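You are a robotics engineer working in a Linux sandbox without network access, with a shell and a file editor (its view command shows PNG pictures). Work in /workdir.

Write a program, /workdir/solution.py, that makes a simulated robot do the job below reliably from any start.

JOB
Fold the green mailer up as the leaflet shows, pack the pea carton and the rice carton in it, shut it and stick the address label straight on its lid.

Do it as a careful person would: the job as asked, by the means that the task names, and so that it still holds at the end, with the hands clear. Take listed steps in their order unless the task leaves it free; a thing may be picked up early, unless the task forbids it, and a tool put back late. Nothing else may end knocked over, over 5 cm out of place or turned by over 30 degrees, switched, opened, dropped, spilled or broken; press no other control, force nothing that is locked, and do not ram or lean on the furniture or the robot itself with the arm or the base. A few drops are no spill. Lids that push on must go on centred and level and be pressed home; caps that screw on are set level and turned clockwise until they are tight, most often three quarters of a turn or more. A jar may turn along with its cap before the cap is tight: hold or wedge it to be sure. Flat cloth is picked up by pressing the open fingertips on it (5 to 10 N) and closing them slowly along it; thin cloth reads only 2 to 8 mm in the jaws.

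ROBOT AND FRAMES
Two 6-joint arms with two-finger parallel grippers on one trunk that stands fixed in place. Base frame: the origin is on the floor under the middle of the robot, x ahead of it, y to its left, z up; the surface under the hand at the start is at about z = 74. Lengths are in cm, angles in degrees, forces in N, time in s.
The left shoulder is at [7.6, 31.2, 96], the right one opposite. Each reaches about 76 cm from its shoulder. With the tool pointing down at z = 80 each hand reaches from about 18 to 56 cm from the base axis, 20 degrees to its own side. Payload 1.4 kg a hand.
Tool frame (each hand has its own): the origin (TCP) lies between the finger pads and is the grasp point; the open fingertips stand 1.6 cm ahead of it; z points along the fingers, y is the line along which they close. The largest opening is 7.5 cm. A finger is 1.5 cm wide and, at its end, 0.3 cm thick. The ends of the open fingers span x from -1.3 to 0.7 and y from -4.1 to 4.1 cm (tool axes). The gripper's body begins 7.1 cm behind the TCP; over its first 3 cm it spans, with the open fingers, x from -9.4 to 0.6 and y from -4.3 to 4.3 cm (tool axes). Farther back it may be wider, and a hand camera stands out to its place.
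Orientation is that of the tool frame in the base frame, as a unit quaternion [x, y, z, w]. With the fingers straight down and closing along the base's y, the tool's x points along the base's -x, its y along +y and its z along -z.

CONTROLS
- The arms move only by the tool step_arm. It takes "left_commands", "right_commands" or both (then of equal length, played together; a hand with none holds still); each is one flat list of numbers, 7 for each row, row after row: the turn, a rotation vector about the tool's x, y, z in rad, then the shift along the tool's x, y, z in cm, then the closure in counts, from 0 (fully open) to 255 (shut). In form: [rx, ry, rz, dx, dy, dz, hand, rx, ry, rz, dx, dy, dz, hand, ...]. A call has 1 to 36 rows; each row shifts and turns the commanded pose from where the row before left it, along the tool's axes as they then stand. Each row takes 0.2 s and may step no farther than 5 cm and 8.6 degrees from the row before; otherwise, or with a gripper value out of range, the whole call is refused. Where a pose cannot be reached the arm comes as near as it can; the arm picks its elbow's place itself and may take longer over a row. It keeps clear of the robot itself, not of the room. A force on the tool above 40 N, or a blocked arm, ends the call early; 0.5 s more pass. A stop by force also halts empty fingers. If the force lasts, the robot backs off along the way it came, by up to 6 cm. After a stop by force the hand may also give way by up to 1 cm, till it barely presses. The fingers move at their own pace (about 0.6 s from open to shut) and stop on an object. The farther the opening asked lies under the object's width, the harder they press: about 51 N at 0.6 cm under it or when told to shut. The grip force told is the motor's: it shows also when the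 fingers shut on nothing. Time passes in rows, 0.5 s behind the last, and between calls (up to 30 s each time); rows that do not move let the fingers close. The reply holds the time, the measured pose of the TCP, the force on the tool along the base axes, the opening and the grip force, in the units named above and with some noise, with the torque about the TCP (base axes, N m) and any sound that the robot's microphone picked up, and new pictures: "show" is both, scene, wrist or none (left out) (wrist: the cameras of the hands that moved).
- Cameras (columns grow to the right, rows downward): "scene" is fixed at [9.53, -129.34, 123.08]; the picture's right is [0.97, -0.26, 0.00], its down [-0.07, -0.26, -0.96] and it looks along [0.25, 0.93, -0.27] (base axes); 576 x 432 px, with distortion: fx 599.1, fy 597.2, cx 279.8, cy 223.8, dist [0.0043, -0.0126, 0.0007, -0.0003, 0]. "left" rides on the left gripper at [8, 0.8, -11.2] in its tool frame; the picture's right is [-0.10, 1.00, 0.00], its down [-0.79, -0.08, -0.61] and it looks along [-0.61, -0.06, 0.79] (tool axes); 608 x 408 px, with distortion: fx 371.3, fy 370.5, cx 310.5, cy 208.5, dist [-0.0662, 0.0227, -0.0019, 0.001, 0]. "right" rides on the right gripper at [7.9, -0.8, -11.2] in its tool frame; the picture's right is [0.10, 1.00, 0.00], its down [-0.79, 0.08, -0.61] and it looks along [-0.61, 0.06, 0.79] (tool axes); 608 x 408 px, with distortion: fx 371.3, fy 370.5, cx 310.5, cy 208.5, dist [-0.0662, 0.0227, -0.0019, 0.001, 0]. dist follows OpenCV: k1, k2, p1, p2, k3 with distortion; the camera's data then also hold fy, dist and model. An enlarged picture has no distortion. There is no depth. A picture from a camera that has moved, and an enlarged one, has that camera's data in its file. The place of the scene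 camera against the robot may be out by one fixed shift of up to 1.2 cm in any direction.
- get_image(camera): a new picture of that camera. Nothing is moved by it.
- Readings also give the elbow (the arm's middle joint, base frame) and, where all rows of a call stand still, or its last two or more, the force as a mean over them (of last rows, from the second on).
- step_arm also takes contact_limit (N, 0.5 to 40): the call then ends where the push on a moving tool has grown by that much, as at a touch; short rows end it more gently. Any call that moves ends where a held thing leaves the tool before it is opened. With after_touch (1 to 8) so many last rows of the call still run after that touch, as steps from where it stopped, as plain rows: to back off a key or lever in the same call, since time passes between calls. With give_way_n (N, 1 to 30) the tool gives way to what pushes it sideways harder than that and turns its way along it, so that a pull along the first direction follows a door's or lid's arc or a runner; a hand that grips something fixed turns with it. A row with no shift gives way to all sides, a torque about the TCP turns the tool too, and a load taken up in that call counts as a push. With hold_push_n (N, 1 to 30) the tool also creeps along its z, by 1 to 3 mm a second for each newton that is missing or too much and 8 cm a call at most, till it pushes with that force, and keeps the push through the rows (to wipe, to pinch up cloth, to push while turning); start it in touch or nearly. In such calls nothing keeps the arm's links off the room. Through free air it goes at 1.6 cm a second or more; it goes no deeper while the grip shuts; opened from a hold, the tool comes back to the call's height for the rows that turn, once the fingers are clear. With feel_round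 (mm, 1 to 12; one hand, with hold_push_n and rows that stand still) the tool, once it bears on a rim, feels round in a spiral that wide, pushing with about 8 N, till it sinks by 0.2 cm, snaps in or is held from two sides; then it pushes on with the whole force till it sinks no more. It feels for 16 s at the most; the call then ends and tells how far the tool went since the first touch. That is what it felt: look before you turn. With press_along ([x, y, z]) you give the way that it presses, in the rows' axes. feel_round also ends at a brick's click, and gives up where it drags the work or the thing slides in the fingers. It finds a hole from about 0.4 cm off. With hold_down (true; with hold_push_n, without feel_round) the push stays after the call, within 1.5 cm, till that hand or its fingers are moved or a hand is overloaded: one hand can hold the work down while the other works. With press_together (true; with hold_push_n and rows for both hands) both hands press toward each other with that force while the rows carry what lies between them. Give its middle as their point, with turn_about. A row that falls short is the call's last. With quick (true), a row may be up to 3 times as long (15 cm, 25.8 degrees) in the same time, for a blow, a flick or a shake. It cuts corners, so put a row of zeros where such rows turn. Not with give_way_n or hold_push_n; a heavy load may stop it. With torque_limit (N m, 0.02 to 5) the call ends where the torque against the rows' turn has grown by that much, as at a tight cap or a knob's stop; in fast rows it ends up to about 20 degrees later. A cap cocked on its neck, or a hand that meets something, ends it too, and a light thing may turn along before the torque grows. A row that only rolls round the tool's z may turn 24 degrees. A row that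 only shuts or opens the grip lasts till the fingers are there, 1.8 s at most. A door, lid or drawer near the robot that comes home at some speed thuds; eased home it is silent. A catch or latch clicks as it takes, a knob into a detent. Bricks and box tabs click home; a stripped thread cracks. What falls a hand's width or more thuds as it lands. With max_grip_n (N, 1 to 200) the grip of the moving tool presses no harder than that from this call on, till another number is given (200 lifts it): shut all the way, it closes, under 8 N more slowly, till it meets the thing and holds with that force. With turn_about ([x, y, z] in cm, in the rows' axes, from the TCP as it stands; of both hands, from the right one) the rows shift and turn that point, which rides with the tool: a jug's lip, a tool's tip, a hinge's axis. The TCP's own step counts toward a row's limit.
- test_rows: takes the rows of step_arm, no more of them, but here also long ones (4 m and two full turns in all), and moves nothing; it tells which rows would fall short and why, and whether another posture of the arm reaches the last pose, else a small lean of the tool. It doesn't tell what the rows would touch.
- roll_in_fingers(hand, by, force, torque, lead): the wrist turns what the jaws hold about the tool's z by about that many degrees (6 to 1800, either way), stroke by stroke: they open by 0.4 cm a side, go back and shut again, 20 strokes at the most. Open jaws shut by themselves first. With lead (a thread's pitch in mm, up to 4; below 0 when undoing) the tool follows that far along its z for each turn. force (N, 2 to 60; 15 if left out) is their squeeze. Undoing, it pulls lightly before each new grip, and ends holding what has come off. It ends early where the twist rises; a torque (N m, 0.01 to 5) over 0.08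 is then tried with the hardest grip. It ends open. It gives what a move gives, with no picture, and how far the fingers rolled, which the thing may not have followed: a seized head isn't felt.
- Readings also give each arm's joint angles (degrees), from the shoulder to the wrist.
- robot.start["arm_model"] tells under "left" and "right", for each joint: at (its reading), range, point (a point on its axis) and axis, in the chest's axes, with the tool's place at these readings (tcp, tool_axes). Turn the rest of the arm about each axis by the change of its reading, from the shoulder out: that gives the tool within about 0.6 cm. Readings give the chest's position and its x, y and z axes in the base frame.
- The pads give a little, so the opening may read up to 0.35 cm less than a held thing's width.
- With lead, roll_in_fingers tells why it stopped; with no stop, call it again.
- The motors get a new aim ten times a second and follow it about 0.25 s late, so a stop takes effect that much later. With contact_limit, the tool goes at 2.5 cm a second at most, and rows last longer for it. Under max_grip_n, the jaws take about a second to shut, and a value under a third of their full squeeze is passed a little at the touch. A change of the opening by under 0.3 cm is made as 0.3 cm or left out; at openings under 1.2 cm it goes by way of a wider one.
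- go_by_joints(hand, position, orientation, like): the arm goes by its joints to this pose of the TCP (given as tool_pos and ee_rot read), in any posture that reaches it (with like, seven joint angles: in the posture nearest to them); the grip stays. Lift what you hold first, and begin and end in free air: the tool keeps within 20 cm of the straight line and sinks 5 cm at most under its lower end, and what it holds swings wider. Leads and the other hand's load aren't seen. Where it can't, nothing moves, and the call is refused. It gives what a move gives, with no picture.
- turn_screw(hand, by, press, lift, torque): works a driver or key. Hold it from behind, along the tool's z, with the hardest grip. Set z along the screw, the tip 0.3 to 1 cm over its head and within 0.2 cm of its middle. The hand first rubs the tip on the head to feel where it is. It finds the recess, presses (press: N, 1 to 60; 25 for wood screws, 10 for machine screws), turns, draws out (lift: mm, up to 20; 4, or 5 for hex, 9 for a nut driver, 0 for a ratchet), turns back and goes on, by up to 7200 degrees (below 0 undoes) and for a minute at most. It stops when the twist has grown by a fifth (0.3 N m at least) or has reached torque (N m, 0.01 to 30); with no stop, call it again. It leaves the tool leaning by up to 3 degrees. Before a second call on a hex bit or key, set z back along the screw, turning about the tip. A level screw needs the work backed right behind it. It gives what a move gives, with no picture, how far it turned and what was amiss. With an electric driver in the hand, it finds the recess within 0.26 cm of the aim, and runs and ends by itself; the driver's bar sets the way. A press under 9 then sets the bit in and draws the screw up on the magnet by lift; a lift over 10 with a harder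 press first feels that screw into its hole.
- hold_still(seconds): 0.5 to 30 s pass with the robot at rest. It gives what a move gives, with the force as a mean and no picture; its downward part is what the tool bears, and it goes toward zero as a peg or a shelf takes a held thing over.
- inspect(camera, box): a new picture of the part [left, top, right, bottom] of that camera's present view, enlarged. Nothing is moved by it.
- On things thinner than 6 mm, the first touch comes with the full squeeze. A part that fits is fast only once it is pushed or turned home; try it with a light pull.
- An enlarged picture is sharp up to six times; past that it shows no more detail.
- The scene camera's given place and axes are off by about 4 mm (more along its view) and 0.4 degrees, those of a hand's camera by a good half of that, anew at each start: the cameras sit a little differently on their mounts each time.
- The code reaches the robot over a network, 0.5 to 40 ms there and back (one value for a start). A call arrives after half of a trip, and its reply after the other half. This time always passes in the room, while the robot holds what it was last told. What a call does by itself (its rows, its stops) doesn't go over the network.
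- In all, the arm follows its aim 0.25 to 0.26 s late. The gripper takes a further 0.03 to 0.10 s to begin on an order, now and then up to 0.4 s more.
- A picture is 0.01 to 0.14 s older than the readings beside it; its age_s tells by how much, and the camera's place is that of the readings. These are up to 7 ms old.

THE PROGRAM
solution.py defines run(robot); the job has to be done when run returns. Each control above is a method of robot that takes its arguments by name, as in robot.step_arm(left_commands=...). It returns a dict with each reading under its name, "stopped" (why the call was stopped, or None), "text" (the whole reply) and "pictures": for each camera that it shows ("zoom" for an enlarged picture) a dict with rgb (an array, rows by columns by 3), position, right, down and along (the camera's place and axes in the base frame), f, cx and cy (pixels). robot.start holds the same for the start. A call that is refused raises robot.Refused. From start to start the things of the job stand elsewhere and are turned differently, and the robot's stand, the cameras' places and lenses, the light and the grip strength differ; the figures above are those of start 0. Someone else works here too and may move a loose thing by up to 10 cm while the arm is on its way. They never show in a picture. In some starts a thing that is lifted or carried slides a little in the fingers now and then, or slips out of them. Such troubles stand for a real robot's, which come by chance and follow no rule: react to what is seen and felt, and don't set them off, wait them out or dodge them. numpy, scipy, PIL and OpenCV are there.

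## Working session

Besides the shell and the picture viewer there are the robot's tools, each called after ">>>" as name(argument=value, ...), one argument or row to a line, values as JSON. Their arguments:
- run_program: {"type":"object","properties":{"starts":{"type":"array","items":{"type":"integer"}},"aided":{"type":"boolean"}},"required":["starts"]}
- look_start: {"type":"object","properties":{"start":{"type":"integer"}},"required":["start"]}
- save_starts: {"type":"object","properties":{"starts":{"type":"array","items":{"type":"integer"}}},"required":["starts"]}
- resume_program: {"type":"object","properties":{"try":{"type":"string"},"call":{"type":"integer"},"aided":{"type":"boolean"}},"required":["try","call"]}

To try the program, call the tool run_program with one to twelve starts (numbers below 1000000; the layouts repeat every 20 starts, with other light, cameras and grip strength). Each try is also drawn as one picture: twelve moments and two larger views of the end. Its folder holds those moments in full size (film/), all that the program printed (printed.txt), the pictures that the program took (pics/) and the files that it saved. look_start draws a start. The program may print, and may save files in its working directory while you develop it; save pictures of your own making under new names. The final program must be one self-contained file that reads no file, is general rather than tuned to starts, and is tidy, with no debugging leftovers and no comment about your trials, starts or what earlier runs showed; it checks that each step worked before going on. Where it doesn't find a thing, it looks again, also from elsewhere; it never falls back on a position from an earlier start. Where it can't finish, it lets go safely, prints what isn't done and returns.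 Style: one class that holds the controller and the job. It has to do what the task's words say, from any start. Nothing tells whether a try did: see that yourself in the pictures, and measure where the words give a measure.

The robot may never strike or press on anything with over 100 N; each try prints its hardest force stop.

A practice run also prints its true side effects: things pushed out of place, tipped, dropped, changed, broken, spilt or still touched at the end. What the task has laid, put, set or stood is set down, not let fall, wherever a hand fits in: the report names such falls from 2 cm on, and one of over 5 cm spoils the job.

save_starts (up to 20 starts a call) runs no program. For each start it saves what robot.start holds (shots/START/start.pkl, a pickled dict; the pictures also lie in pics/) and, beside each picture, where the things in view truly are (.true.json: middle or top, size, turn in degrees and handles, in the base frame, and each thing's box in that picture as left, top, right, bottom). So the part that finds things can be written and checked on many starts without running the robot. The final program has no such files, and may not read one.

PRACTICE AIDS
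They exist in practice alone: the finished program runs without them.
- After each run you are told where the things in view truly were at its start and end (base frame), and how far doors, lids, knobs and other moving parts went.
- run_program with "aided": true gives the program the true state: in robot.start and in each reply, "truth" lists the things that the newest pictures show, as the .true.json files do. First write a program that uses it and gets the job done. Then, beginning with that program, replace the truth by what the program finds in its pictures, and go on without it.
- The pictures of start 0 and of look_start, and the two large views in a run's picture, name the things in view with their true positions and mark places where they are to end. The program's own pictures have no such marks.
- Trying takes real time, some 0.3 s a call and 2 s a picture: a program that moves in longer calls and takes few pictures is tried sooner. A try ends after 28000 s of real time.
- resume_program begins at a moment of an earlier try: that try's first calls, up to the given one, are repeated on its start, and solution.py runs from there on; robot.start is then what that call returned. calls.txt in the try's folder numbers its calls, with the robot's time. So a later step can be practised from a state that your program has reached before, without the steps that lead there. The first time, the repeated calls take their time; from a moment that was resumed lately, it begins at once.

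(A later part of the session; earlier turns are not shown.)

>>> run_program(
  starts=[240,241,243,246,247,249,250,253],
  aided=true,
)

```text
start 240: the program ran to its end; ended at 758 s after 357 calls; force stops 1, the hardest at 40 N; side effects: none; picture: runs/121_start240/film.png
truly, at the start (base frame, cm): green mailer middle [42.0, -0.3, 74.1], turned -75.0 degrees; pea carton middle [38.1, 30.7, 76.3], turned -78.0 degrees; green mailer inside top [42.4, -0.1, 74.3], turned -75.0 degrees; rice carton middle [49.0, 32.4, 76.3], turned -85.0 degrees; address label middle [36.8, -44.4, 82.4], turned -67.0 degrees; green mailer front wall middle [33.5, -2.6, 74.1], turned to 0.0 degrees (shut 90.0, open 0.0); green mailer right front ear middle [36.9, -14.8, 74.1], turned to -0.0 degrees (shut 90.0, open 0.0); green mailer left front ear middle [30.3, 9.7, 74.1], turned to -0.0 degrees (shut 90.0, open 0.0); green mailer right outer wall middle [45.4, -12.8, 74.1], turned to 0.0 degrees (shut 90.0, open 0.0); parcel goods board middle [43.5, 31.5, 75.9], turned -81.0 degrees; green mailer right wall top middle [46.2, -15.7, 74.1], turned to 0.0 degrees (shut 90.0, open 0.0); green mailer left outer wall middle [38.6, 12.3, 74.1], turned to 0.0 degrees (shut 90.0, open 0.0); green mailer right inner wall middle [46.9, -18.5, 74.1], turned to 0.0 degrees (shut 90.0, open 0.0); green mailer left wall top middle [37.8, 15.2, 74.1], turned to 0.0 degrees (shut 90.0, open 0.0); green mailer back wall middle [50.5, 2.1, 74.1], turned to -0.0 degrees (shut 90.0, open 0.0); green mailer left inner wall middle [37.0, 18.0, 74.1], turned to 0.0 degrees (shut 90.0, open 0.0)
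truly, at the end (base frame, cm): green mailer middle [43.7, -3.0, 74.1], turned -90.0 degrees; address label middle [36.8, -44.4, 82.4], turned -67.0 degrees; green mailer left wall top middle [43.7, 7.0, 79.5], turned to 83.9 degrees (shut 90.0, open 0.0); green mailer right wall top middle [43.8, -13.0, 79.5], turned to 88.4 degrees (shut 90.0, open 0.0); green mailer left outer wall middle [43.7, 7.3, 76.8], turned to 89.5 degrees (shut 90.0, open 0.0); green mailer right outer wall middle [43.8, -13.4, 76.8], turned to 89.5 degrees (shut 90.0, open 0.0); green mailer right lid wing middle [43.7, -12.2, 77.3], turned to 91.2 degrees (shut 90.0, open 0.0); green mailer left lid wing middle [43.6, 6.1, 77.3], turned to 92.0 degrees (shut 90.0, open 0.0); green mailer left inner wall middle [43.7, 6.6, 76.9], turned to 95.3 degrees (shut 90.0, open 0.0); green mailer right inner wall middle [43.8, -12.7, 76.9], turned to 90.8 degrees (shut 90.0, open 0.0); green mailer lid middle [43.8, -3.0, 79.2], turned to 90.9 degrees (shut 90.0, open 0.0); parcel goods board middle [43.5, 31.5, 75.9], turned -81.0 degrees; label feeder middle [40.2, -42.9, 78.6], turned -67.0 degrees; green mailer front wall middle [37.6, -3.0, 76.8], turned to 89.2 degrees (shut 90.0, open 0.0); green mailer tuck flap middle [37.9, -3.0, 76.7], turned to 88.6 degrees (shut 90.0, open 0.0); parcel label board middle [44.7, -41.0, 75.9], turned -67.0 degrees
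truly, parts that move: green mailer front wall turns from 90 (shut) to 0 (open) degrees: 0 at the start, 0 to 143.9 on the way, 89.2 at the end; green mailer right front ear turns from 90 (shut) to 0 (open) degrees: -0 at the start, -21.6 to 150.9 on the way, 89.5 at the end; green mailer left front ear turns from 90 (shut) to 0 (open) degrees: -0 at the start, -21.6 to 148.3 on the way, 89.5 at the end; green mailer right outer wall turns from 90 (shut) to 0 (open) degrees: 0 at the start, 0 to 90.5 on the way, 89.5 at the end; green mailer right wall top turns from 90 (shut) to 0 (open) degrees: 0 at the start, -0.3 to 99.4 on the way, 88.4 at the end; green mailer left outer wall turns from 90 (shut) to 0 (open) degrees: 0 at the start, 0 to 90.5 on the way, 89.5 at the end; green mailer right inner wall turns from 90 (shut) to 0 (open) degrees: 0 at the start, -1.1 to 110.8 on the way, 90.8 at the end; green mailer left wall top turns from 90 (shut) to 0 (open) degrees: 0 at the start, -0.4 to 98.6 on the way, 83.9 at the end
MODE 2
FAILED shut_lid 0 338

start 241: the program ran to its end; ended at 734 s after 339 calls; force stops 0; side effects: none; picture: runs/121_start241/film.png
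truly, at the start (base frame, cm): green mailer middle [41.4, -4.9, 74.1], turned -72.0 degrees; pea carton middle [39.9, 32.5, 76.3], turned -87.0 degrees; green mailer inside top [41.7, -4.8, 74.3], turned -72.0 degrees; rice carton middle [50.9, 32.5, 76.3], turned -94.0 degrees; address label middle [38.3, -44.3, 82.4], turned -71.0 degrees; green mailer left inner wall middle [35.7, 13.2, 74.1], turned to 0.0 degrees (shut 90.0, open 0.0); green mailer left wall top middle [36.5, 10.4, 74.1], turned to 0.0 degrees (shut 90.0, open 0.0); green mailer left outer wall middle [37.4, 7.5, 74.1], turned to 0.0 degrees (shut 90.0, open 0.0); green mailer left front ear middle [29.3, 4.6, 74.1], turned to -0.0 degrees (shut 90.0, open 0.0); green mailer left back ear middle [45.8, 9.9, 74.1], turned to 0.0 degrees (shut 90.0, open 0.0); green mailer front wall middle [33.0, -7.5, 74.1], turned to 0.0 degrees (shut 90.0, open 0.0); green mailer right front ear middle [36.9, -19.6, 74.1], turned to -0.0 degrees (shut 90.0, open 0.0); green mailer right outer wall middle [45.3, -17.3, 74.1], turned to 0.0 degrees (shut 90.0, open 0.0); green mailer back wall middle [49.8, -2.2, 74.1], turned to -0.0 degrees (shut 90.0, open 0.0); green mailer left lid wing middle [54.8, 11.1, 74.1], turned to 0.0 degrees (shut 90.0, open 0.0); green mailer right wall top middle [46.2, -20.1, 74.1], turned to 0.0 degrees (shut 90.0, open 0.0)
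truly, at the end (base frame, cm): green mailer middle [43.4, -3.3, 74.1], turned -90.0 degrees; address label middle [38.3, -44.3, 82.4], turned -71.0 degrees; green mailer left wall top middle [43.5, 6.7, 79.5], turned to 89.3 degrees (shut 90.0, open 0.0); green mailer right wall top middle [43.3, -13.4, 79.5], turned to 90.1 degrees (shut 90.0, open 0.0); green mailer left outer wall middle [43.5, 7.0, 76.8], turned to 89.5 degrees (shut 90.0, open 0.0); green mailer left lid wing middle [43.4, 5.8, 77.3], turned to 91.0 degrees (shut 90.0, open 0.0); green mailer right outer wall middle [43.3, -13.7, 76.8], turned to 89.5 degrees (shut 90.0, open 0.0); green mailer left inner wall middle [43.5, 6.3, 76.9], turned to 90.0 degrees (shut 90.0, open 0.0); green mailer right lid wing middle [43.3, -12.5, 77.3], turned to 91.9 degrees (shut 90.0, open 0.0); green mailer right inner wall middle [43.3, -13.0, 76.8], turned to 89.1 degrees (shut 90.0, open 0.0); green mailer lid middle [43.5, -3.3, 79.2], turned to 91.0 degrees (shut 90.0, open 0.0); green mailer front wall middle [37.2, -3.3, 76.8], turned to 89.2 degrees (shut 90.0, open 0.0); green mailer tuck flap middle [37.5, -3.3, 76.7], turned to 88.5 degrees (shut 90.0, open 0.0); label feeder middle [41.8, -43.1, 78.6], turned -71.0 degrees; parcel goods board middle [45.4, 32.5, 75.9], turned -90.0 degrees; green mailer back wall middle [49.5, -3.4, 76.8], turned to 91.2 degrees (shut 90.0, open 0.0)
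truly, parts that move: green mailer left inner wall turns from 90 (shut) to 0 (open) degrees: 0 at the start, -0.5 to 109.4 on the way, 90 at the end; green mailer left wall top turns from 90 (shut) to 0 (open) degrees: 0 at the start, -0.4 to 98.6 on the way, 89.3 at the end; green mailer left outer wall turns from 90 (shut) to 0 (open) degrees: 0 at the start, 0 to 90.6 on the way, 89.5 at the end; green mailer left front ear turns from 90 (shut) to 0 (open) degrees: -0 at the start, -25.5 to 146.9 on the way, 89.5 at the end; green mailer left back ear turns from 90 (shut) to 0 (open) degrees: 0 at the start, -37.9 to 153.9 on the way, 89.5 at the end; green mailer front wall turns from 90 (shut) to 0 (open) degrees: 0 at the start, 0 to 145.3 on the way, 89.2 at the end; green mailer right front ear turns from 90 (shut) to 0 (open) degrees: -0 at the start, -25.5 to 148.9 on the way, 89.5 at the end; green mailer right outer wall turns from 90 (shut) to 0 (open) degrees: 0 at the start, 0 to 90.5 on the way, 89.5 at the end
MODE 1

start 243: the program ran to its end; ended at 750 s after 359 calls; force stops 0; side effects: none; picture: runs/121_start243/film.png
truly, at the start (base frame, cm): green mailer middle [42.6, -6.7, 74.1], turned -88.0 degrees; pea carton middle [46.2, 39.7, 76.3], turned -172.0 degrees; green mailer inside top [43.0, -6.6, 74.3], turned -88.0 degrees; rice carton middle [47.1, 28.8, 76.3], turned -179.0 degrees; address label middle [44.4, -45.5, 82.4], turned -83.0 degrees; green mailer right front ear middle [34.4, -19.7, 74.1], turned to -0.0 degrees (shut 90.0, open 0.0); green mailer left front ear middle [33.4, 5.7, 74.1], turned to -0.0 degrees (shut 90.0, open 0.0); green mailer front wall middle [33.8, -7.0, 74.1],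 turned to 0.0 degrees (shut 90.0, open 0.0); green mailer left inner wall middle [41.8, 12.2, 74.1], turned to 0.0 degrees (shut 90.0, open 0.0); green mailer left wall top middle [41.9, 9.3, 74.1], turned to 0.0 degrees (shut 90.0, open 0.0); green mailer left outer wall middle [42.1, 6.3, 74.1], turned to 0.0 degrees (shut 90.0, open 0.0); green mailer right outer wall middle [43.1, -19.7, 74.1], turned to 0.0 degrees (shut 90.0, open 0.0); green mailer right wall top middle [43.2, -22.6, 74.1], turned to 0.0 degrees (shut 90.0, open 0.0); green mailer right inner wall middle [43.3, -25.6, 74.1], turned to 0.0 degrees (shut 90.0, open 0.0); green mailer left back ear middle [50.7, 6.4, 74.1], turned to 0.0 degrees (shut 90.0, open 0.0); green mailer right back ear middle [51.7, -19.0, 74.1], turned to 0.0 degrees (shut 90.0, open 0.0)
truly, at the end (base frame, cm): green mailer middle [42.2, -3.5, 74.1], turned -90.0 degrees; address label middle [44.4, -45.5, 82.4], turned -83.0 degrees; green mailer left wall top middle [42.3, 6.5, 79.5], turned to 81.0 degrees (shut 90.0, open 0.0); green mailer right wall top middle [42.2, -13.5, 79.4], turned to 90.6 degrees (shut 90.0, open 0.0); green mailer left outer wall middle [42.3, 6.9, 76.8], turned to 89.5 degrees (shut 90.0, open 0.0); green mailer left lid wing middle [42.2, 5.7, 77.3], turned to 90.4 degrees (shut 90.0, open 0.0); green mailer left inner wall middle [42.3, 6.1, 77.0], turned to 98.1 degrees (shut 90.0, open 0.0); green mailer right outer wall middle [42.2, -13.8, 76.8], turned to 89.5 degrees (shut 90.0, open 0.0); green mailer right lid wing middle [42.1, -12.6, 77.3], turned to 92.8 degrees (shut 90.0, open 0.0); green mailer right inner wall middle [42.2, -13.1, 76.8], turned to 88.7 degrees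 (shut 90.0, open 0.0); green mailer lid middle [42.3, -3.5, 79.2], turned to 90.9 degrees (shut 90.0, open 0.0); green mailer front wall middle [36.1, -3.5, 76.8], turned to 89.2 degrees (shut 90.0, open 0.0); green mailer tuck flap middle [36.4, -3.5, 76.7], turned to 88.6 degrees (shut 90.0, open 0.0); parcel goods board middle [46.7, 34.2, 75.9], turned -175.0 degrees; green mailer back wall middle [48.3, -3.5, 76.8], turned to 91.3 degrees (shut 90.0, open 0.0); label feeder middle [48.0, -45.0, 78.6], turned -83.0 degrees
truly, parts that move: green mailer right front ear turns from 90 (shut) to 0 (open) degrees: -0 at the start, -25.6 to 146.6 on the way, 89.5 at the end; green mailer left front ear turns from 90 (shut) to 0 (open) degrees: -0 at the start, -25.6 to 143.3 on the way, 89.5 at the end; green mailer front wall turns from 90 (shut) to 0 (open) degrees: 0 at the start, 0 to 145.3 on the way, 89.2 at the end; green mailer left inner wall turns from 90 (shut) to 0 (open) degrees: 0 at the start, -0.1 to 106 on the way, 98.1 at the end; green mailer left wall top turns from 90 (shut) to 0 (open) degrees: 0 at the start, -0.2 to 98.3 on the way, 81 at the end; green mailer left outer wall turns from 90 (shut) to 0 (open) degrees: 0 at the start, 0 to 90.6 on the way, 89.5 at the end; green mailer right outer wall turns from 90 (shut) to 0 (open) degrees: 0 at the start, 0 to 90.5 on the way, 89.5 at the end; green mailer right wall top turns from 90 (shut) to 0 (open) degrees: 0 at the start, -1 to 99.6 on the way, 90.6 at the end
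MODE 1
FAILED place_blank 0 47

start 246: the program ran to its end; ended at 802 s after 370 calls; force stops 1, the hardest at 40 N; side effects: none; picture: runs/121_start246/film.png
truly, at the start (base frame, cm): green mailer middle [38.0, 4.1, 74.1], turned -94.0 degrees; pea carton middle [44.1, 50.2, 76.3], turned -154.0 degrees; green mailer inside top [38.4, 4.1, 74.3], turned -94.0 degrees; rice carton middle [48.4, 40.1, 76.3], turned -161.0 degrees; address label middle [34.8, -32.7, 82.4], turned -98.0 degrees; green mailer right front ear middle [28.4, -7.9, 74.1], turned to -0.0 degrees (shut 90.0, open 0.0); green mailer front wall middle [29.2, 4.8, 74.1], turned to 0.0 degrees (shut 90.0, open 0.0); green mailer right outer wall middle [37.0, -8.9, 74.1], turned to 0.0 degrees (shut 90.0, open 0.0); green mailer right wall top middle [36.8, -11.8, 74.1], turned to 0.0 degrees (shut 90.0, open 0.0); green mailer right inner wall middle [36.5, -14.8, 74.1], turned to 0.0 degrees (shut 90.0, open 0.0); green mailer right back ear middle [45.7, -9.2, 74.1], turned to 0.0 degrees (shut 90.0, open 0.0); green mailer left front ear middle [30.3, 17.4, 74.1], turned to -0.0 degrees (shut 90.0, open 0.0); green mailer back wall middle [46.8, 3.4, 74.1], turned to -0.0 degrees (shut 90.0, open 0.0); green mailer left outer wall middle [39.0, 17.1, 74.1], turned to 0.0 degrees (shut 90.0, open 0.0); green mailer left wall top middle [39.2, 20.0, 74.1], turned to 0.0 degrees (shut 90.0, open 0.0); parcel goods board middle [46.3, 45.1, 75.9], turned -157.0 degrees
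truly, at the end (base frame, cm): green mailer middle [40.7, -0.5, 74.1], turned -86.0 degrees; address label middle [34.8, -32.7, 82.4], turned -98.0 degrees; green mailer right wall top middle [41.5, -10.5, 79.5], turned to 90.1 degrees (shut 90.0, open 0.0); green mailer left wall top middle [39.9, 9.5, 79.5], turned to 89.7 degrees (shut 90.0, open 0.0); green mailer right outer wall middle [41.5, -10.8, 76.8], turned to 89.5 degrees (shut 90.0, open 0.0); green mailer right lid wing middle [41.4, -9.6, 77.3], turned to 92.7 degrees (shut 90.0, open 0.0); green mailer left outer wall middle [39.9, 9.8, 76.8], turned to 89.5 degrees (shut 90.0, open 0.0); green mailer right inner wall middle [41.4, -10.1, 76.8], turned to 89.2 degrees (shut 90.0, open 0.0); green mailer left lid wing middle [39.9, 8.7, 77.3], turned to 90.1 degrees (shut 90.0, open 0.0); green mailer left inner wall middle [39.9, 9.1, 76.8], turned to 89.5 degrees (shut 90.0, open 0.0); label feeder middle [38.5, -33.3, 78.6], turned -98.0 degrees; green mailer lid middle [40.8, -0.5, 79.2], turned to 91.5 degrees (shut 90.0, open 0.0); parcel label board middle [43.3, -34.0, 75.9], turned -98.0 degrees; green mailer front wall middle [34.5, -1.0, 76.8], turned to 89.2 degrees (shut 90.0, open 0.0); green mailer tuck flap middle [34.8, -1.0, 76.7], turned to 88.0 degrees (shut 90.0, open 0.0); green mailer back wall middle [46.8, 0.0, 76.8], turned to 90.7 degrees (shut 90.0, open 0.0)
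truly, parts that move: green mailer right front ear turns from 90 (shut) to 0 (open) degrees: -0 at the start, -13.7 to 147 on the way, 89.5 at the end; green mailer front wall turns from 90 (shut) to 0 (open) degrees: 0 at the start, 0 to 141.2 on the way, 89.2 at the end; green mailer right outer wall turns from 90 (shut) to 0 (open) degrees: 0 at the start, 0 to 90.5 on the way, 89.5 at the end; green mailer right wall top turns from 90 (shut) to 0 (open) degrees: 0 at the start, -0.8 to 99.2 on the way, 90.1 at the end; green mailer right inner wall turns from 90 (shut) to 0 (open) degrees: 0 at the start, -0.8 to 110.4 on the way, 89.2 at the end; green mailer right back ear turns from 90 (shut) to 0 (open) degrees: 0 at the start, -37.2 to 148.4 on the way, 89.5 at the end; green mailer left front ear turns from 90 (shut) to 0 (open) degrees: -0 at the start, -13.7 to 146.2 on the way, 89.5 at the end; green mailer back wall turns from 90 (shut) to 0 (open) degrees: -0 at the start, -0 to 150.3 on the way, 90.7 at the end
MODE 0
FAILED fold_side l 0 164
FAILED shut_lid 0 328

start 247: the program ran to its end; ended at 759 s after 368 calls; force stops 0; side effects: none; picture: runs/121_start247/film.png
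truly, at the start (base frame, cm): green mailer middle [35.3, -3.7, 74.1], turned -147.0 degrees; pea carton middle [40.9, 38.6, 76.3], turned 138.0 degrees; green mailer inside top [35.5, -4.1, 74.3], turned -147.0 degrees; rice carton middle [33.2, 30.7, 76.3], turned 131.0 degrees; address label middle [36.1, -44.1, 82.4], turned -85.0 degrees; green mailer right outer wall middle [24.4, -10.8, 74.1], turned to 0.0 degrees (shut 90.0, open 0.0); green mailer back wall middle [40.1, -11.1, 74.1], turned to -0.0 degrees (shut 90.0, open 0.0); green mailer right back ear middle [29.3, -17.9, 74.1], turned to 0.0 degrees (shut 90.0, open 0.0); parcel goods board middle [37.0, 34.7, 75.9], turned 135.0 degrees; green mailer right wall top middle [21.9, -12.4, 74.1], turned to 0.0 degrees (shut 90.0, open 0.0); green mailer left front ear middle [41.3, 10.4, 74.1], turned to -0.0 degrees (shut 90.0, open 0.0); green mailer front wall middle [30.6, 3.7, 74.1], turned to 0.0 degrees (shut 90.0, open 0.0); green mailer right lid wing middle [35.5, -24.6, 74.1], turned to 0.0 degrees (shut 90.0, open 0.0); green mailer lid middle [44.8, -18.4, 74.1], turned to 0.0 degrees (shut 90.0, open 0.0); green mailer left back ear middle [50.7, -4.2, 74.1], turned to 0.0 degrees (shut 90.0, open 0.0); green mailer left outer wall middle [46.3, 3.3, 74.1], turned to 0.0 degrees (shut 90.0, open 0.0)
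truly, at the end (base frame, cm): green mailer middle [43.4, -3.6, 74.1], turned -88.0 degrees; address label middle [36.1, -44.1, 82.4], turned -85.0 degrees; green mailer left wall top middle [43.0, 6.4, 79.5], turned to 84.5 degrees (shut 90.0, open 0.0); green mailer right wall top middle [43.9, -13.6, 79.5], turned to 88.6 degrees (shut 90.0, open 0.0); green mailer left outer wall middle [43.0, 6.8, 76.8], turned to 89.5 degrees (shut 90.0, open 0.0); green mailer right outer wall middle [43.9, -13.9, 76.8], turned to 89.5 degrees (shut 90.0, open 0.0); green mailer left lid wing middle [43.0, 5.6, 77.3], turned to 91.7 degrees (shut 90.0, open 0.0); green mailer right lid wing middle [43.7, -12.7, 77.3], turned to 91.9 degrees (shut 90.0, open 0.0); green mailer left inner wall middle [43.1, 6.1, 76.9], turned to 94.7 degrees (shut 90.0, open 0.0); green mailer right inner wall middle [43.8, -13.2, 76.9], turned to 90.6 degrees (shut 90.0, open 0.0); green mailer lid middle [43.5, -3.6, 79.2], turned to 91.0 degrees (shut 90.0, open 0.0); green mailer front wall middle [37.3, -3.8, 76.8], turned to 89.2 degrees (shut 90.0, open 0.0); green mailer tuck flap middle [37.6, -3.8, 76.7], turned to 88.6 degrees (shut 90.0, open 0.0); label feeder middle [39.8, -43.8, 78.6], turned -85.0 degrees; parcel goods board middle [37.0, 34.7, 75.9], turned 135.0 degrees; green mailer back wall middle [49.5, -3.3, 76.8], turned to 91.2 degrees (shut 90.0, open 0.0)
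truly, parts that move: green mailer right outer wall turns from 90 (shut) to 0 (open) degrees: 0 at the start, 0 to 90.5 on the way, 89.5 at the end; green mailer back wall turns from 90 (shut) to 0 (open) degrees: -0 at the start, -0 to 160.1 on the way, 91.2 at the end; green mailer right back ear turns from 90 (shut) to 0 (open) degrees: 0 at the start, -71.6 to 151 on the way, 89.5 at the end; green mailer right wall top turns from 90 (shut) to 0 (open) degrees: 0 at the start, -0.5 to 99.5 on the way, 88.6 at the end; green mailer left front ear turns from 90 (shut) to 0 (open) degrees: -0 at the start, -19 to 149.6 on the way, 89.5 at the end; green mailer front wall turns from 90 (shut) to 0 (open) degrees: 0 at the start, 0 to 142.9 on the way, 89.2 at the end; green mailer right lid wing turns from 90 (shut) to 0 (open) degrees: 0 at the start, -5.5 to 163.1 on the way, 91.9 at the end; green mailer lid turns from 90 (shut) to 0 (open) degrees: 0 at the start, -20.9 to 91 on the way, 91 at the end
MODE 2
FAILED place_blank 0 62
FAILED shut_lid 0 360

start 249: the program ran to its end; ended at 904 s after 422 calls; force stops 0; side effects: none; picture: runs/121_start249/film.png
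truly, at the start (base frame, cm): green mailer middle [36.7, -9.1, 74.1], turned -88.0 degrees; pea carton middle [38.0, 37.3, 76.3], turned 162.0 degrees; green mailer inside top [37.1, -9.1, 74.3], turned -88.0 degrees; rice carton middle [34.1, 27.0, 76.3], turned 155.0 degrees; address label middle [34.0, -52.8, 82.4], turned -65.0 degrees; green mailer front wall middle [27.9, -9.4, 74.1], turned to 0.0 degrees (shut 90.0, open 0.0); green mailer left inner wall middle [36.0, 9.8, 74.1], turned to 0.0 degrees (shut 90.0, open 0.0); green mailer left wall top middle [36.1, 6.9, 74.1], turned to 0.0 degrees (shut 90.0, open 0.0); green mailer left front ear middle [27.6, 3.3, 74.1], turned to -0.0 degrees (shut 90.0, open 0.0); green mailer left outer wall middle [36.2, 3.9, 74.1], turned to 0.0 degrees (shut 90.0, open 0.0); green mailer right front ear middle [28.4, -22.1, 74.1], turned to -0.0 degrees (shut 90.0, open 0.0); green mailer right outer wall middle [37.1, -22.1, 74.1], turned to 0.0 degrees (shut 90.0, open 0.0); green mailer right wall top middle [37.2, -25.1, 74.1], turned to 0.0 degrees (shut 90.0, open 0.0); green mailer back wall middle [45.5, -8.8, 74.1], turned to -0.0 degrees (shut 90.0, open 0.0); green mailer left back ear middle [44.9, 3.9, 74.1], turned to 0.0 degrees (shut 90.0, open 0.0); green mailer right inner wall middle [37.3, -28.0, 74.1], turned to 0.0 degrees (shut 90.0, open 0.0)
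truly, at the end (base frame, cm): green mailer middle [43.8, -7.4, 74.1], turned -84.0 degrees; address label middle [34.0, -52.8, 82.4], turned -65.0 degrees; green mailer left wall top middle [42.7, 2.6, 79.5], turned to 89.7 degrees (shut 90.0, open 0.0); green mailer right wall top middle [44.9, -17.4, 79.5], turned to 90.1 degrees (shut 90.0, open 0.0); green mailer left outer wall middle [42.7, 2.9, 76.8], turned to 89.5 degrees (shut 90.0, open 0.0); green mailer left lid wing middle [42.7, 1.7, 77.3], turned to 90.5 degrees (shut 90.0, open 0.0); green mailer right outer wall middle [44.9, -17.7, 76.8], turned to 89.5 degrees (shut 90.0, open 0.0); green mailer left inner wall middle [42.8, 2.2, 76.8], turned to 89.5 degrees (shut 90.0, open 0.0); green mailer right lid wing middle [44.7, -16.5, 77.3], turned to 91.5 degrees (shut 90.0, open 0.0); green mailer right inner wall middle [44.8, -17.0, 76.8], turned to 89.1 degrees (shut 90.0, open 0.0); green mailer lid middle [43.8, -7.4, 79.2], turned to 90.9 degrees (shut 90.0, open 0.0); green mailer front wall middle [37.6, -8.1, 76.8], turned to 89.2 degrees (shut 90.0, open 0.0); green mailer tuck flap middle [37.9, -8.0, 76.7], turned to 88.6 degrees (shut 90.0, open 0.0); green mailer back wall middle [49.8, -6.7, 76.8], turned to 91.2 degrees (shut 90.0, open 0.0); parcel goods board middle [36.1, 32.2, 75.9], turned 159.0 degrees; label feeder middle [37.3, -51.3, 78.6], turned -65.0 degrees
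truly, parts that move: green mailer front wall turns from 90 (shut) to 0 (open) degrees: 0 at the start, 0 to 146.4 on the way, 89.2 at the end; green mailer left inner wall turns from 90 (shut) to 0 (open) degrees: 0 at the start, -4 to 109.7 on the way, 89.5 at the end; green mailer left wall top turns from 90 (shut) to 0 (open) degrees: 0 at the start, -0.4 to 98.8 on the way, 89.7 at the end; green mailer left front ear turns from 90 (shut) to 0 (open) degrees: -0 at the start, -27.9 to 146.7 on the way, 89.5 at the end; green mailer left outer wall turns from 90 (shut) to 0 (open) degrees: 0 at the start, 0 to 90.6 on the way, 89.5 at the end; green mailer right front ear turns from 90 (shut) to 0 (open) degrees: -0 at the start, -27.9 to 148.7 on the way, 89.5 at the end; green mailer right outer wall turns from 90 (shut) to 0 (open) degrees: 0 at the start, 0 to 90.5 on the way, 89.5 at the end; green mailer right wall top turns from 90 (shut) to 0 (open) degrees: 0 at the start, -0.2 to 99.4 on the way, 90.1 at the end
MODE 2
FAILED shut_lid 0 343
FAILED shut_lid 1 383

start 250: the program ran to its end; ended at 753 s after 356 calls; force stops 0; side effects: none; picture: runs/121_start250/film.png
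truly, at the start (base frame, cm): green mailer middle [40.4, -1.9, 74.1], turned -114.0 degrees; pea carton middle [37.6, 34.1, 76.3], turned -84.0 degrees; green mailer inside top [40.8, -2.1, 74.3], turned -114.0 degrees; rice carton middle [48.6, 34.7, 76.3], turned -91.0 degrees; address label middle [40.6, -35.3, 82.4], turned -80.0 degrees; green mailer right front ear middle [27.4, -10.1, 74.1], turned to -0.0 degrees (shut 90.0, open 0.0); green mailer right outer wall middle [35.2, -13.9, 74.1], turned to 0.0 degrees (shut 90.0, open 0.0); green mailer right wall top middle [34.0, -16.6, 74.1], turned to 0.0 degrees (shut 90.0, open 0.0); green mailer right inner wall middle [32.9, -19.3, 74.1], turned to 0.0 degrees (shut 90.0, open 0.0); green mailer front wall middle [32.4, 1.6, 74.1], turned to 0.0 degrees (shut 90.0, open 0.0); green mailer right back ear middle [43.3, -17.1, 74.1], turned to 0.0 degrees (shut 90.0, open 0.0); green mailer back wall middle [48.5, -5.5, 74.1], turned to -0.0 degrees (shut 90.0, open 0.0); green mailer right lid wing middle [52.2, -19.2, 74.1], turned to 0.0 degrees (shut 90.0, open 0.0); label feeder middle [44.3, -34.7, 78.6], turned -80.0 degrees; parcel goods board middle [43.1, 34.4, 75.9], turned -87.0 degrees; green mailer left front ear middle [37.5, 13.2, 74.1], turned to -0.0 degrees (shut 90.0, open 0.0)
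truly, at the end (base frame, cm): green mailer middle [45.5, -1.9, 74.1], turned -90.0 degrees; address label middle [40.6, -35.3, 82.4], turned -80.0 degrees; green mailer right wall top middle [45.6, -11.9, 79.5], turned to 89.3 degrees (shut 90.0, open 0.0); green mailer left wall top middle [45.4, 8.2, 79.5], turned to 89.1 degrees (shut 90.0, open 0.0); green mailer right outer wall middle [45.6, -12.2, 76.8], turned to 89.5 degrees (shut 90.0, open 0.0); green mailer left outer wall middle [45.4, 8.5, 76.8], turned to 89.5 degrees (shut 90.0, open 0.0); green mailer right lid wing middle [45.5, -11.0, 77.3], turned to 91.9 degrees (shut 90.0, open 0.0); green mailer left lid wing middle [45.4, 7.3, 77.3], turned to 92.0 degrees (shut 90.0, open 0.0); green mailer right inner wall middle [45.6, -11.5, 76.9], turned to 89.9 degrees (shut 90.0, open 0.0); green mailer left inner wall middle [45.5, 7.8, 76.9], turned to 90.1 degrees (shut 90.0, open 0.0); label feeder middle [44.3, -34.7, 78.6], turned -80.0 degrees; green mailer lid middle [45.6, -1.9, 79.2], turned to 91.0 degrees (shut 90.0, open 0.0); parcel label board middle [49.1, -33.9, 75.9], turned -80.0 degrees; green mailer front wall middle [39.3, -1.9, 76.8], turned to 89.2 degrees (shut 90.0, open 0.0); green mailer tuck flap middle [39.6, -1.9, 76.7], turned to 88.6 degrees (shut 90.0, open 0.0); parcel goods board middle [43.1, 34.4, 75.9], turned -87.0 degrees
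truly, parts that move: green mailer right front ear turns from 90 (shut) to 0 (open) degrees: -0 at the start, -14.7 to 148.8 on the way, 89.5 at the end; green mailer right outer wall turns from 90 (shut) to 0 (open) degrees: 0 at the start, 0 to 90.5 on the way, 89.5 at the end; green mailer right wall top turns from 90 (shut) to 0 (open) degrees: 0 at the start, -0.3 to 99.3 on the way, 89.3 at the end; green mailer right inner wall turns from 90 (shut) to 0 (open) degrees: 0 at the start, -0.1 to 107.9 on the way, 89.9 at the end; green mailer front wall turns from 90 (shut) to 0 (open) degrees: 0 at the start, 0 to 141.7 on the way, 89.2 at the end; green mailer right back ear turns from 90 (shut) to 0 (open) degrees: 0 at the start, -73.6 to 146.9 on the way, 89.5 at the end; green mailer back wall turns from 90 (shut) to 0 (open) degrees: -0 at the start, -0 to 160.7 on the way, 91.3 at the end; green mailer right lid wing turns from 90 (shut) to 0 (open) degrees: 0 at the start, -3.9 to 162.6 on the way, 91.9 at the end
MODE 2
FAILED place_blank 0 51
FAILED shut_lid 0 348

start 253: the program ran to its end; ended at 902 s after 419 calls; force stops 1, the hardest at 40 N; side effects: none; picture: runs/121_start253/film.png
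truly, at the start (base frame, cm): green mailer middle [43.7, -0.7, 74.1], turned -87.0 degrees; pea carton middle [46.2, 50.0, 76.3], turned 139.0 degrees; green mailer inside top [44.1, -0.7, 74.3], turned -87.0 degrees; rice carton middle [38.6, 42.1, 76.3], turned 132.0 degrees; address label middle [36.0, -38.4, 82.4], turned -79.0 degrees; green mailer front wall middle [34.9, -1.1, 74.1], turned to 0.0 degrees (shut 90.0, open 0.0); green mailer right front ear middle [35.6, -13.8, 74.1], turned to -0.0 degrees (shut 90.0, open 0.0); green mailer left inner wall middle [42.8, 18.2, 74.1], turned to 0.0 degrees (shut 90.0, open 0.0); green mailer left front ear middle [34.4, 11.6, 74.1], turned to -0.0 degrees (shut 90.0, open 0.0); green mailer left wall top middle [42.9, 15.3, 74.1], turned to 0.0 degrees (shut 90.0, open 0.0); green mailer left outer wall middle [43.1, 12.3, 74.1], turned to 0.0 degrees (shut 90.0, open 0.0); green mailer right outer wall middle [44.3, -13.7, 74.1], turned to 0.0 degrees (shut 90.0, open 0.0); green mailer right wall top middle [44.4, -16.7, 74.1], turned to 0.0 degrees (shut 90.0, open 0.0); green mailer right inner wall middle [44.5, -19.6, 74.1], turned to 0.0 degrees (shut 90.0, open 0.0); parcel goods board middle [42.4, 46.0, 75.9], turned 136.0 degrees; green mailer left back ear middle [51.8, 12.4, 74.1], turned to 0.0 degrees (shut 90.0, open 0.0)
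truly, at the end (base frame, cm): green mailer middle [42.6, -5.1, 74.1], turned -91.0 degrees; address label middle [36.0, -38.4, 82.4], turned -79.0 degrees; green mailer left wall top middle [42.9, 4.9, 79.5], turned to 87.0 degrees (shut 90.0, open 0.0); green mailer right wall top middle [42.3, -15.1, 79.5], turned to 88.1 degrees (shut 90.0, open 0.0); green mailer left outer wall middle [42.9, 5.3, 76.8], turned to 89.5 degrees (shut 90.0, open 0.0); green mailer right outer wall middle [42.3, -15.4, 76.8], turned to 89.5 degrees (shut 90.0, open 0.0); green mailer right lid wing middle [42.3, -14.2, 77.3], turned to 91.0 degrees (shut 90.0, open 0.0); green mailer left lid wing middle [42.8, 4.0, 77.3], turned to 92.2 degrees (shut 90.0, open 0.0); green mailer left inner wall middle [42.9, 4.5, 76.9], turned to 92.2 degrees (shut 90.0, open 0.0); green mailer right inner wall middle [42.4, -14.7, 76.9], turned to 91.1 degrees (shut 90.0, open 0.0); label feeder middle [39.6, -37.7, 78.6], turned -79.0 degrees; parcel label board middle [44.4, -36.7, 75.9], turned -79.0 degrees; green mailer lid middle [42.6, -5.1, 79.2], turned to 90.9 degrees (shut 90.0, open 0.0); green mailer front wall middle [36.4, -4.9, 76.8], turned to 89.1 degrees (shut 90.0, open 0.0); green mailer tuck flap middle [36.7, -4.9, 76.7], turned to 88.6 degrees (shut 90.0, open 0.0); green mailer back wall middle [48.7, -5.2, 76.8], turned to 91.3 degrees (shut 90.0, open 0.0)
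truly, parts that move: green mailer front wall turns from 90 (shut) to 0 (open) degrees: 0 at the start, 0 to 143.1 on the way, 89.1 at the end; green mailer right front ear turns from 90 (shut) to 0 (open) degrees: -0 at the start, -19.5 to 148.9 on the way, 89.5 at the end; green mailer left inner wall turns from 90 (shut) to 0 (open) degrees: 0 at the start, -0.9 to 110.9 on the way, 92.2 at the end; green mailer left front ear turns from 90 (shut) to 0 (open) degrees: -0 at the start, -19.5 to 145.8 on the way, 89.5 at the end; green mailer left wall top turns from 90 (shut) to 0 (open) degrees: 0 at the start, -0.4 to 99 on the way, 87 at the end; green mailer left outer wall turns from 90 (shut) to 0 (open) degrees: 0 at the start, 0 to 90.5 on the way, 89.5 at the end; green mailer right outer wall turns from 90 (shut) to 0 (open) degrees: 0 at the start, 0 to 90.5 on the way, 89.5 at the end; green mailer right wall top turns from 90 (shut) to 0 (open) degrees: 0 at the start, -0.5 to 99.4 on the way, 88.1 at the end
MODE 1
FAILED shut_lid 0 333
FAILED shut_lid 1 361
```

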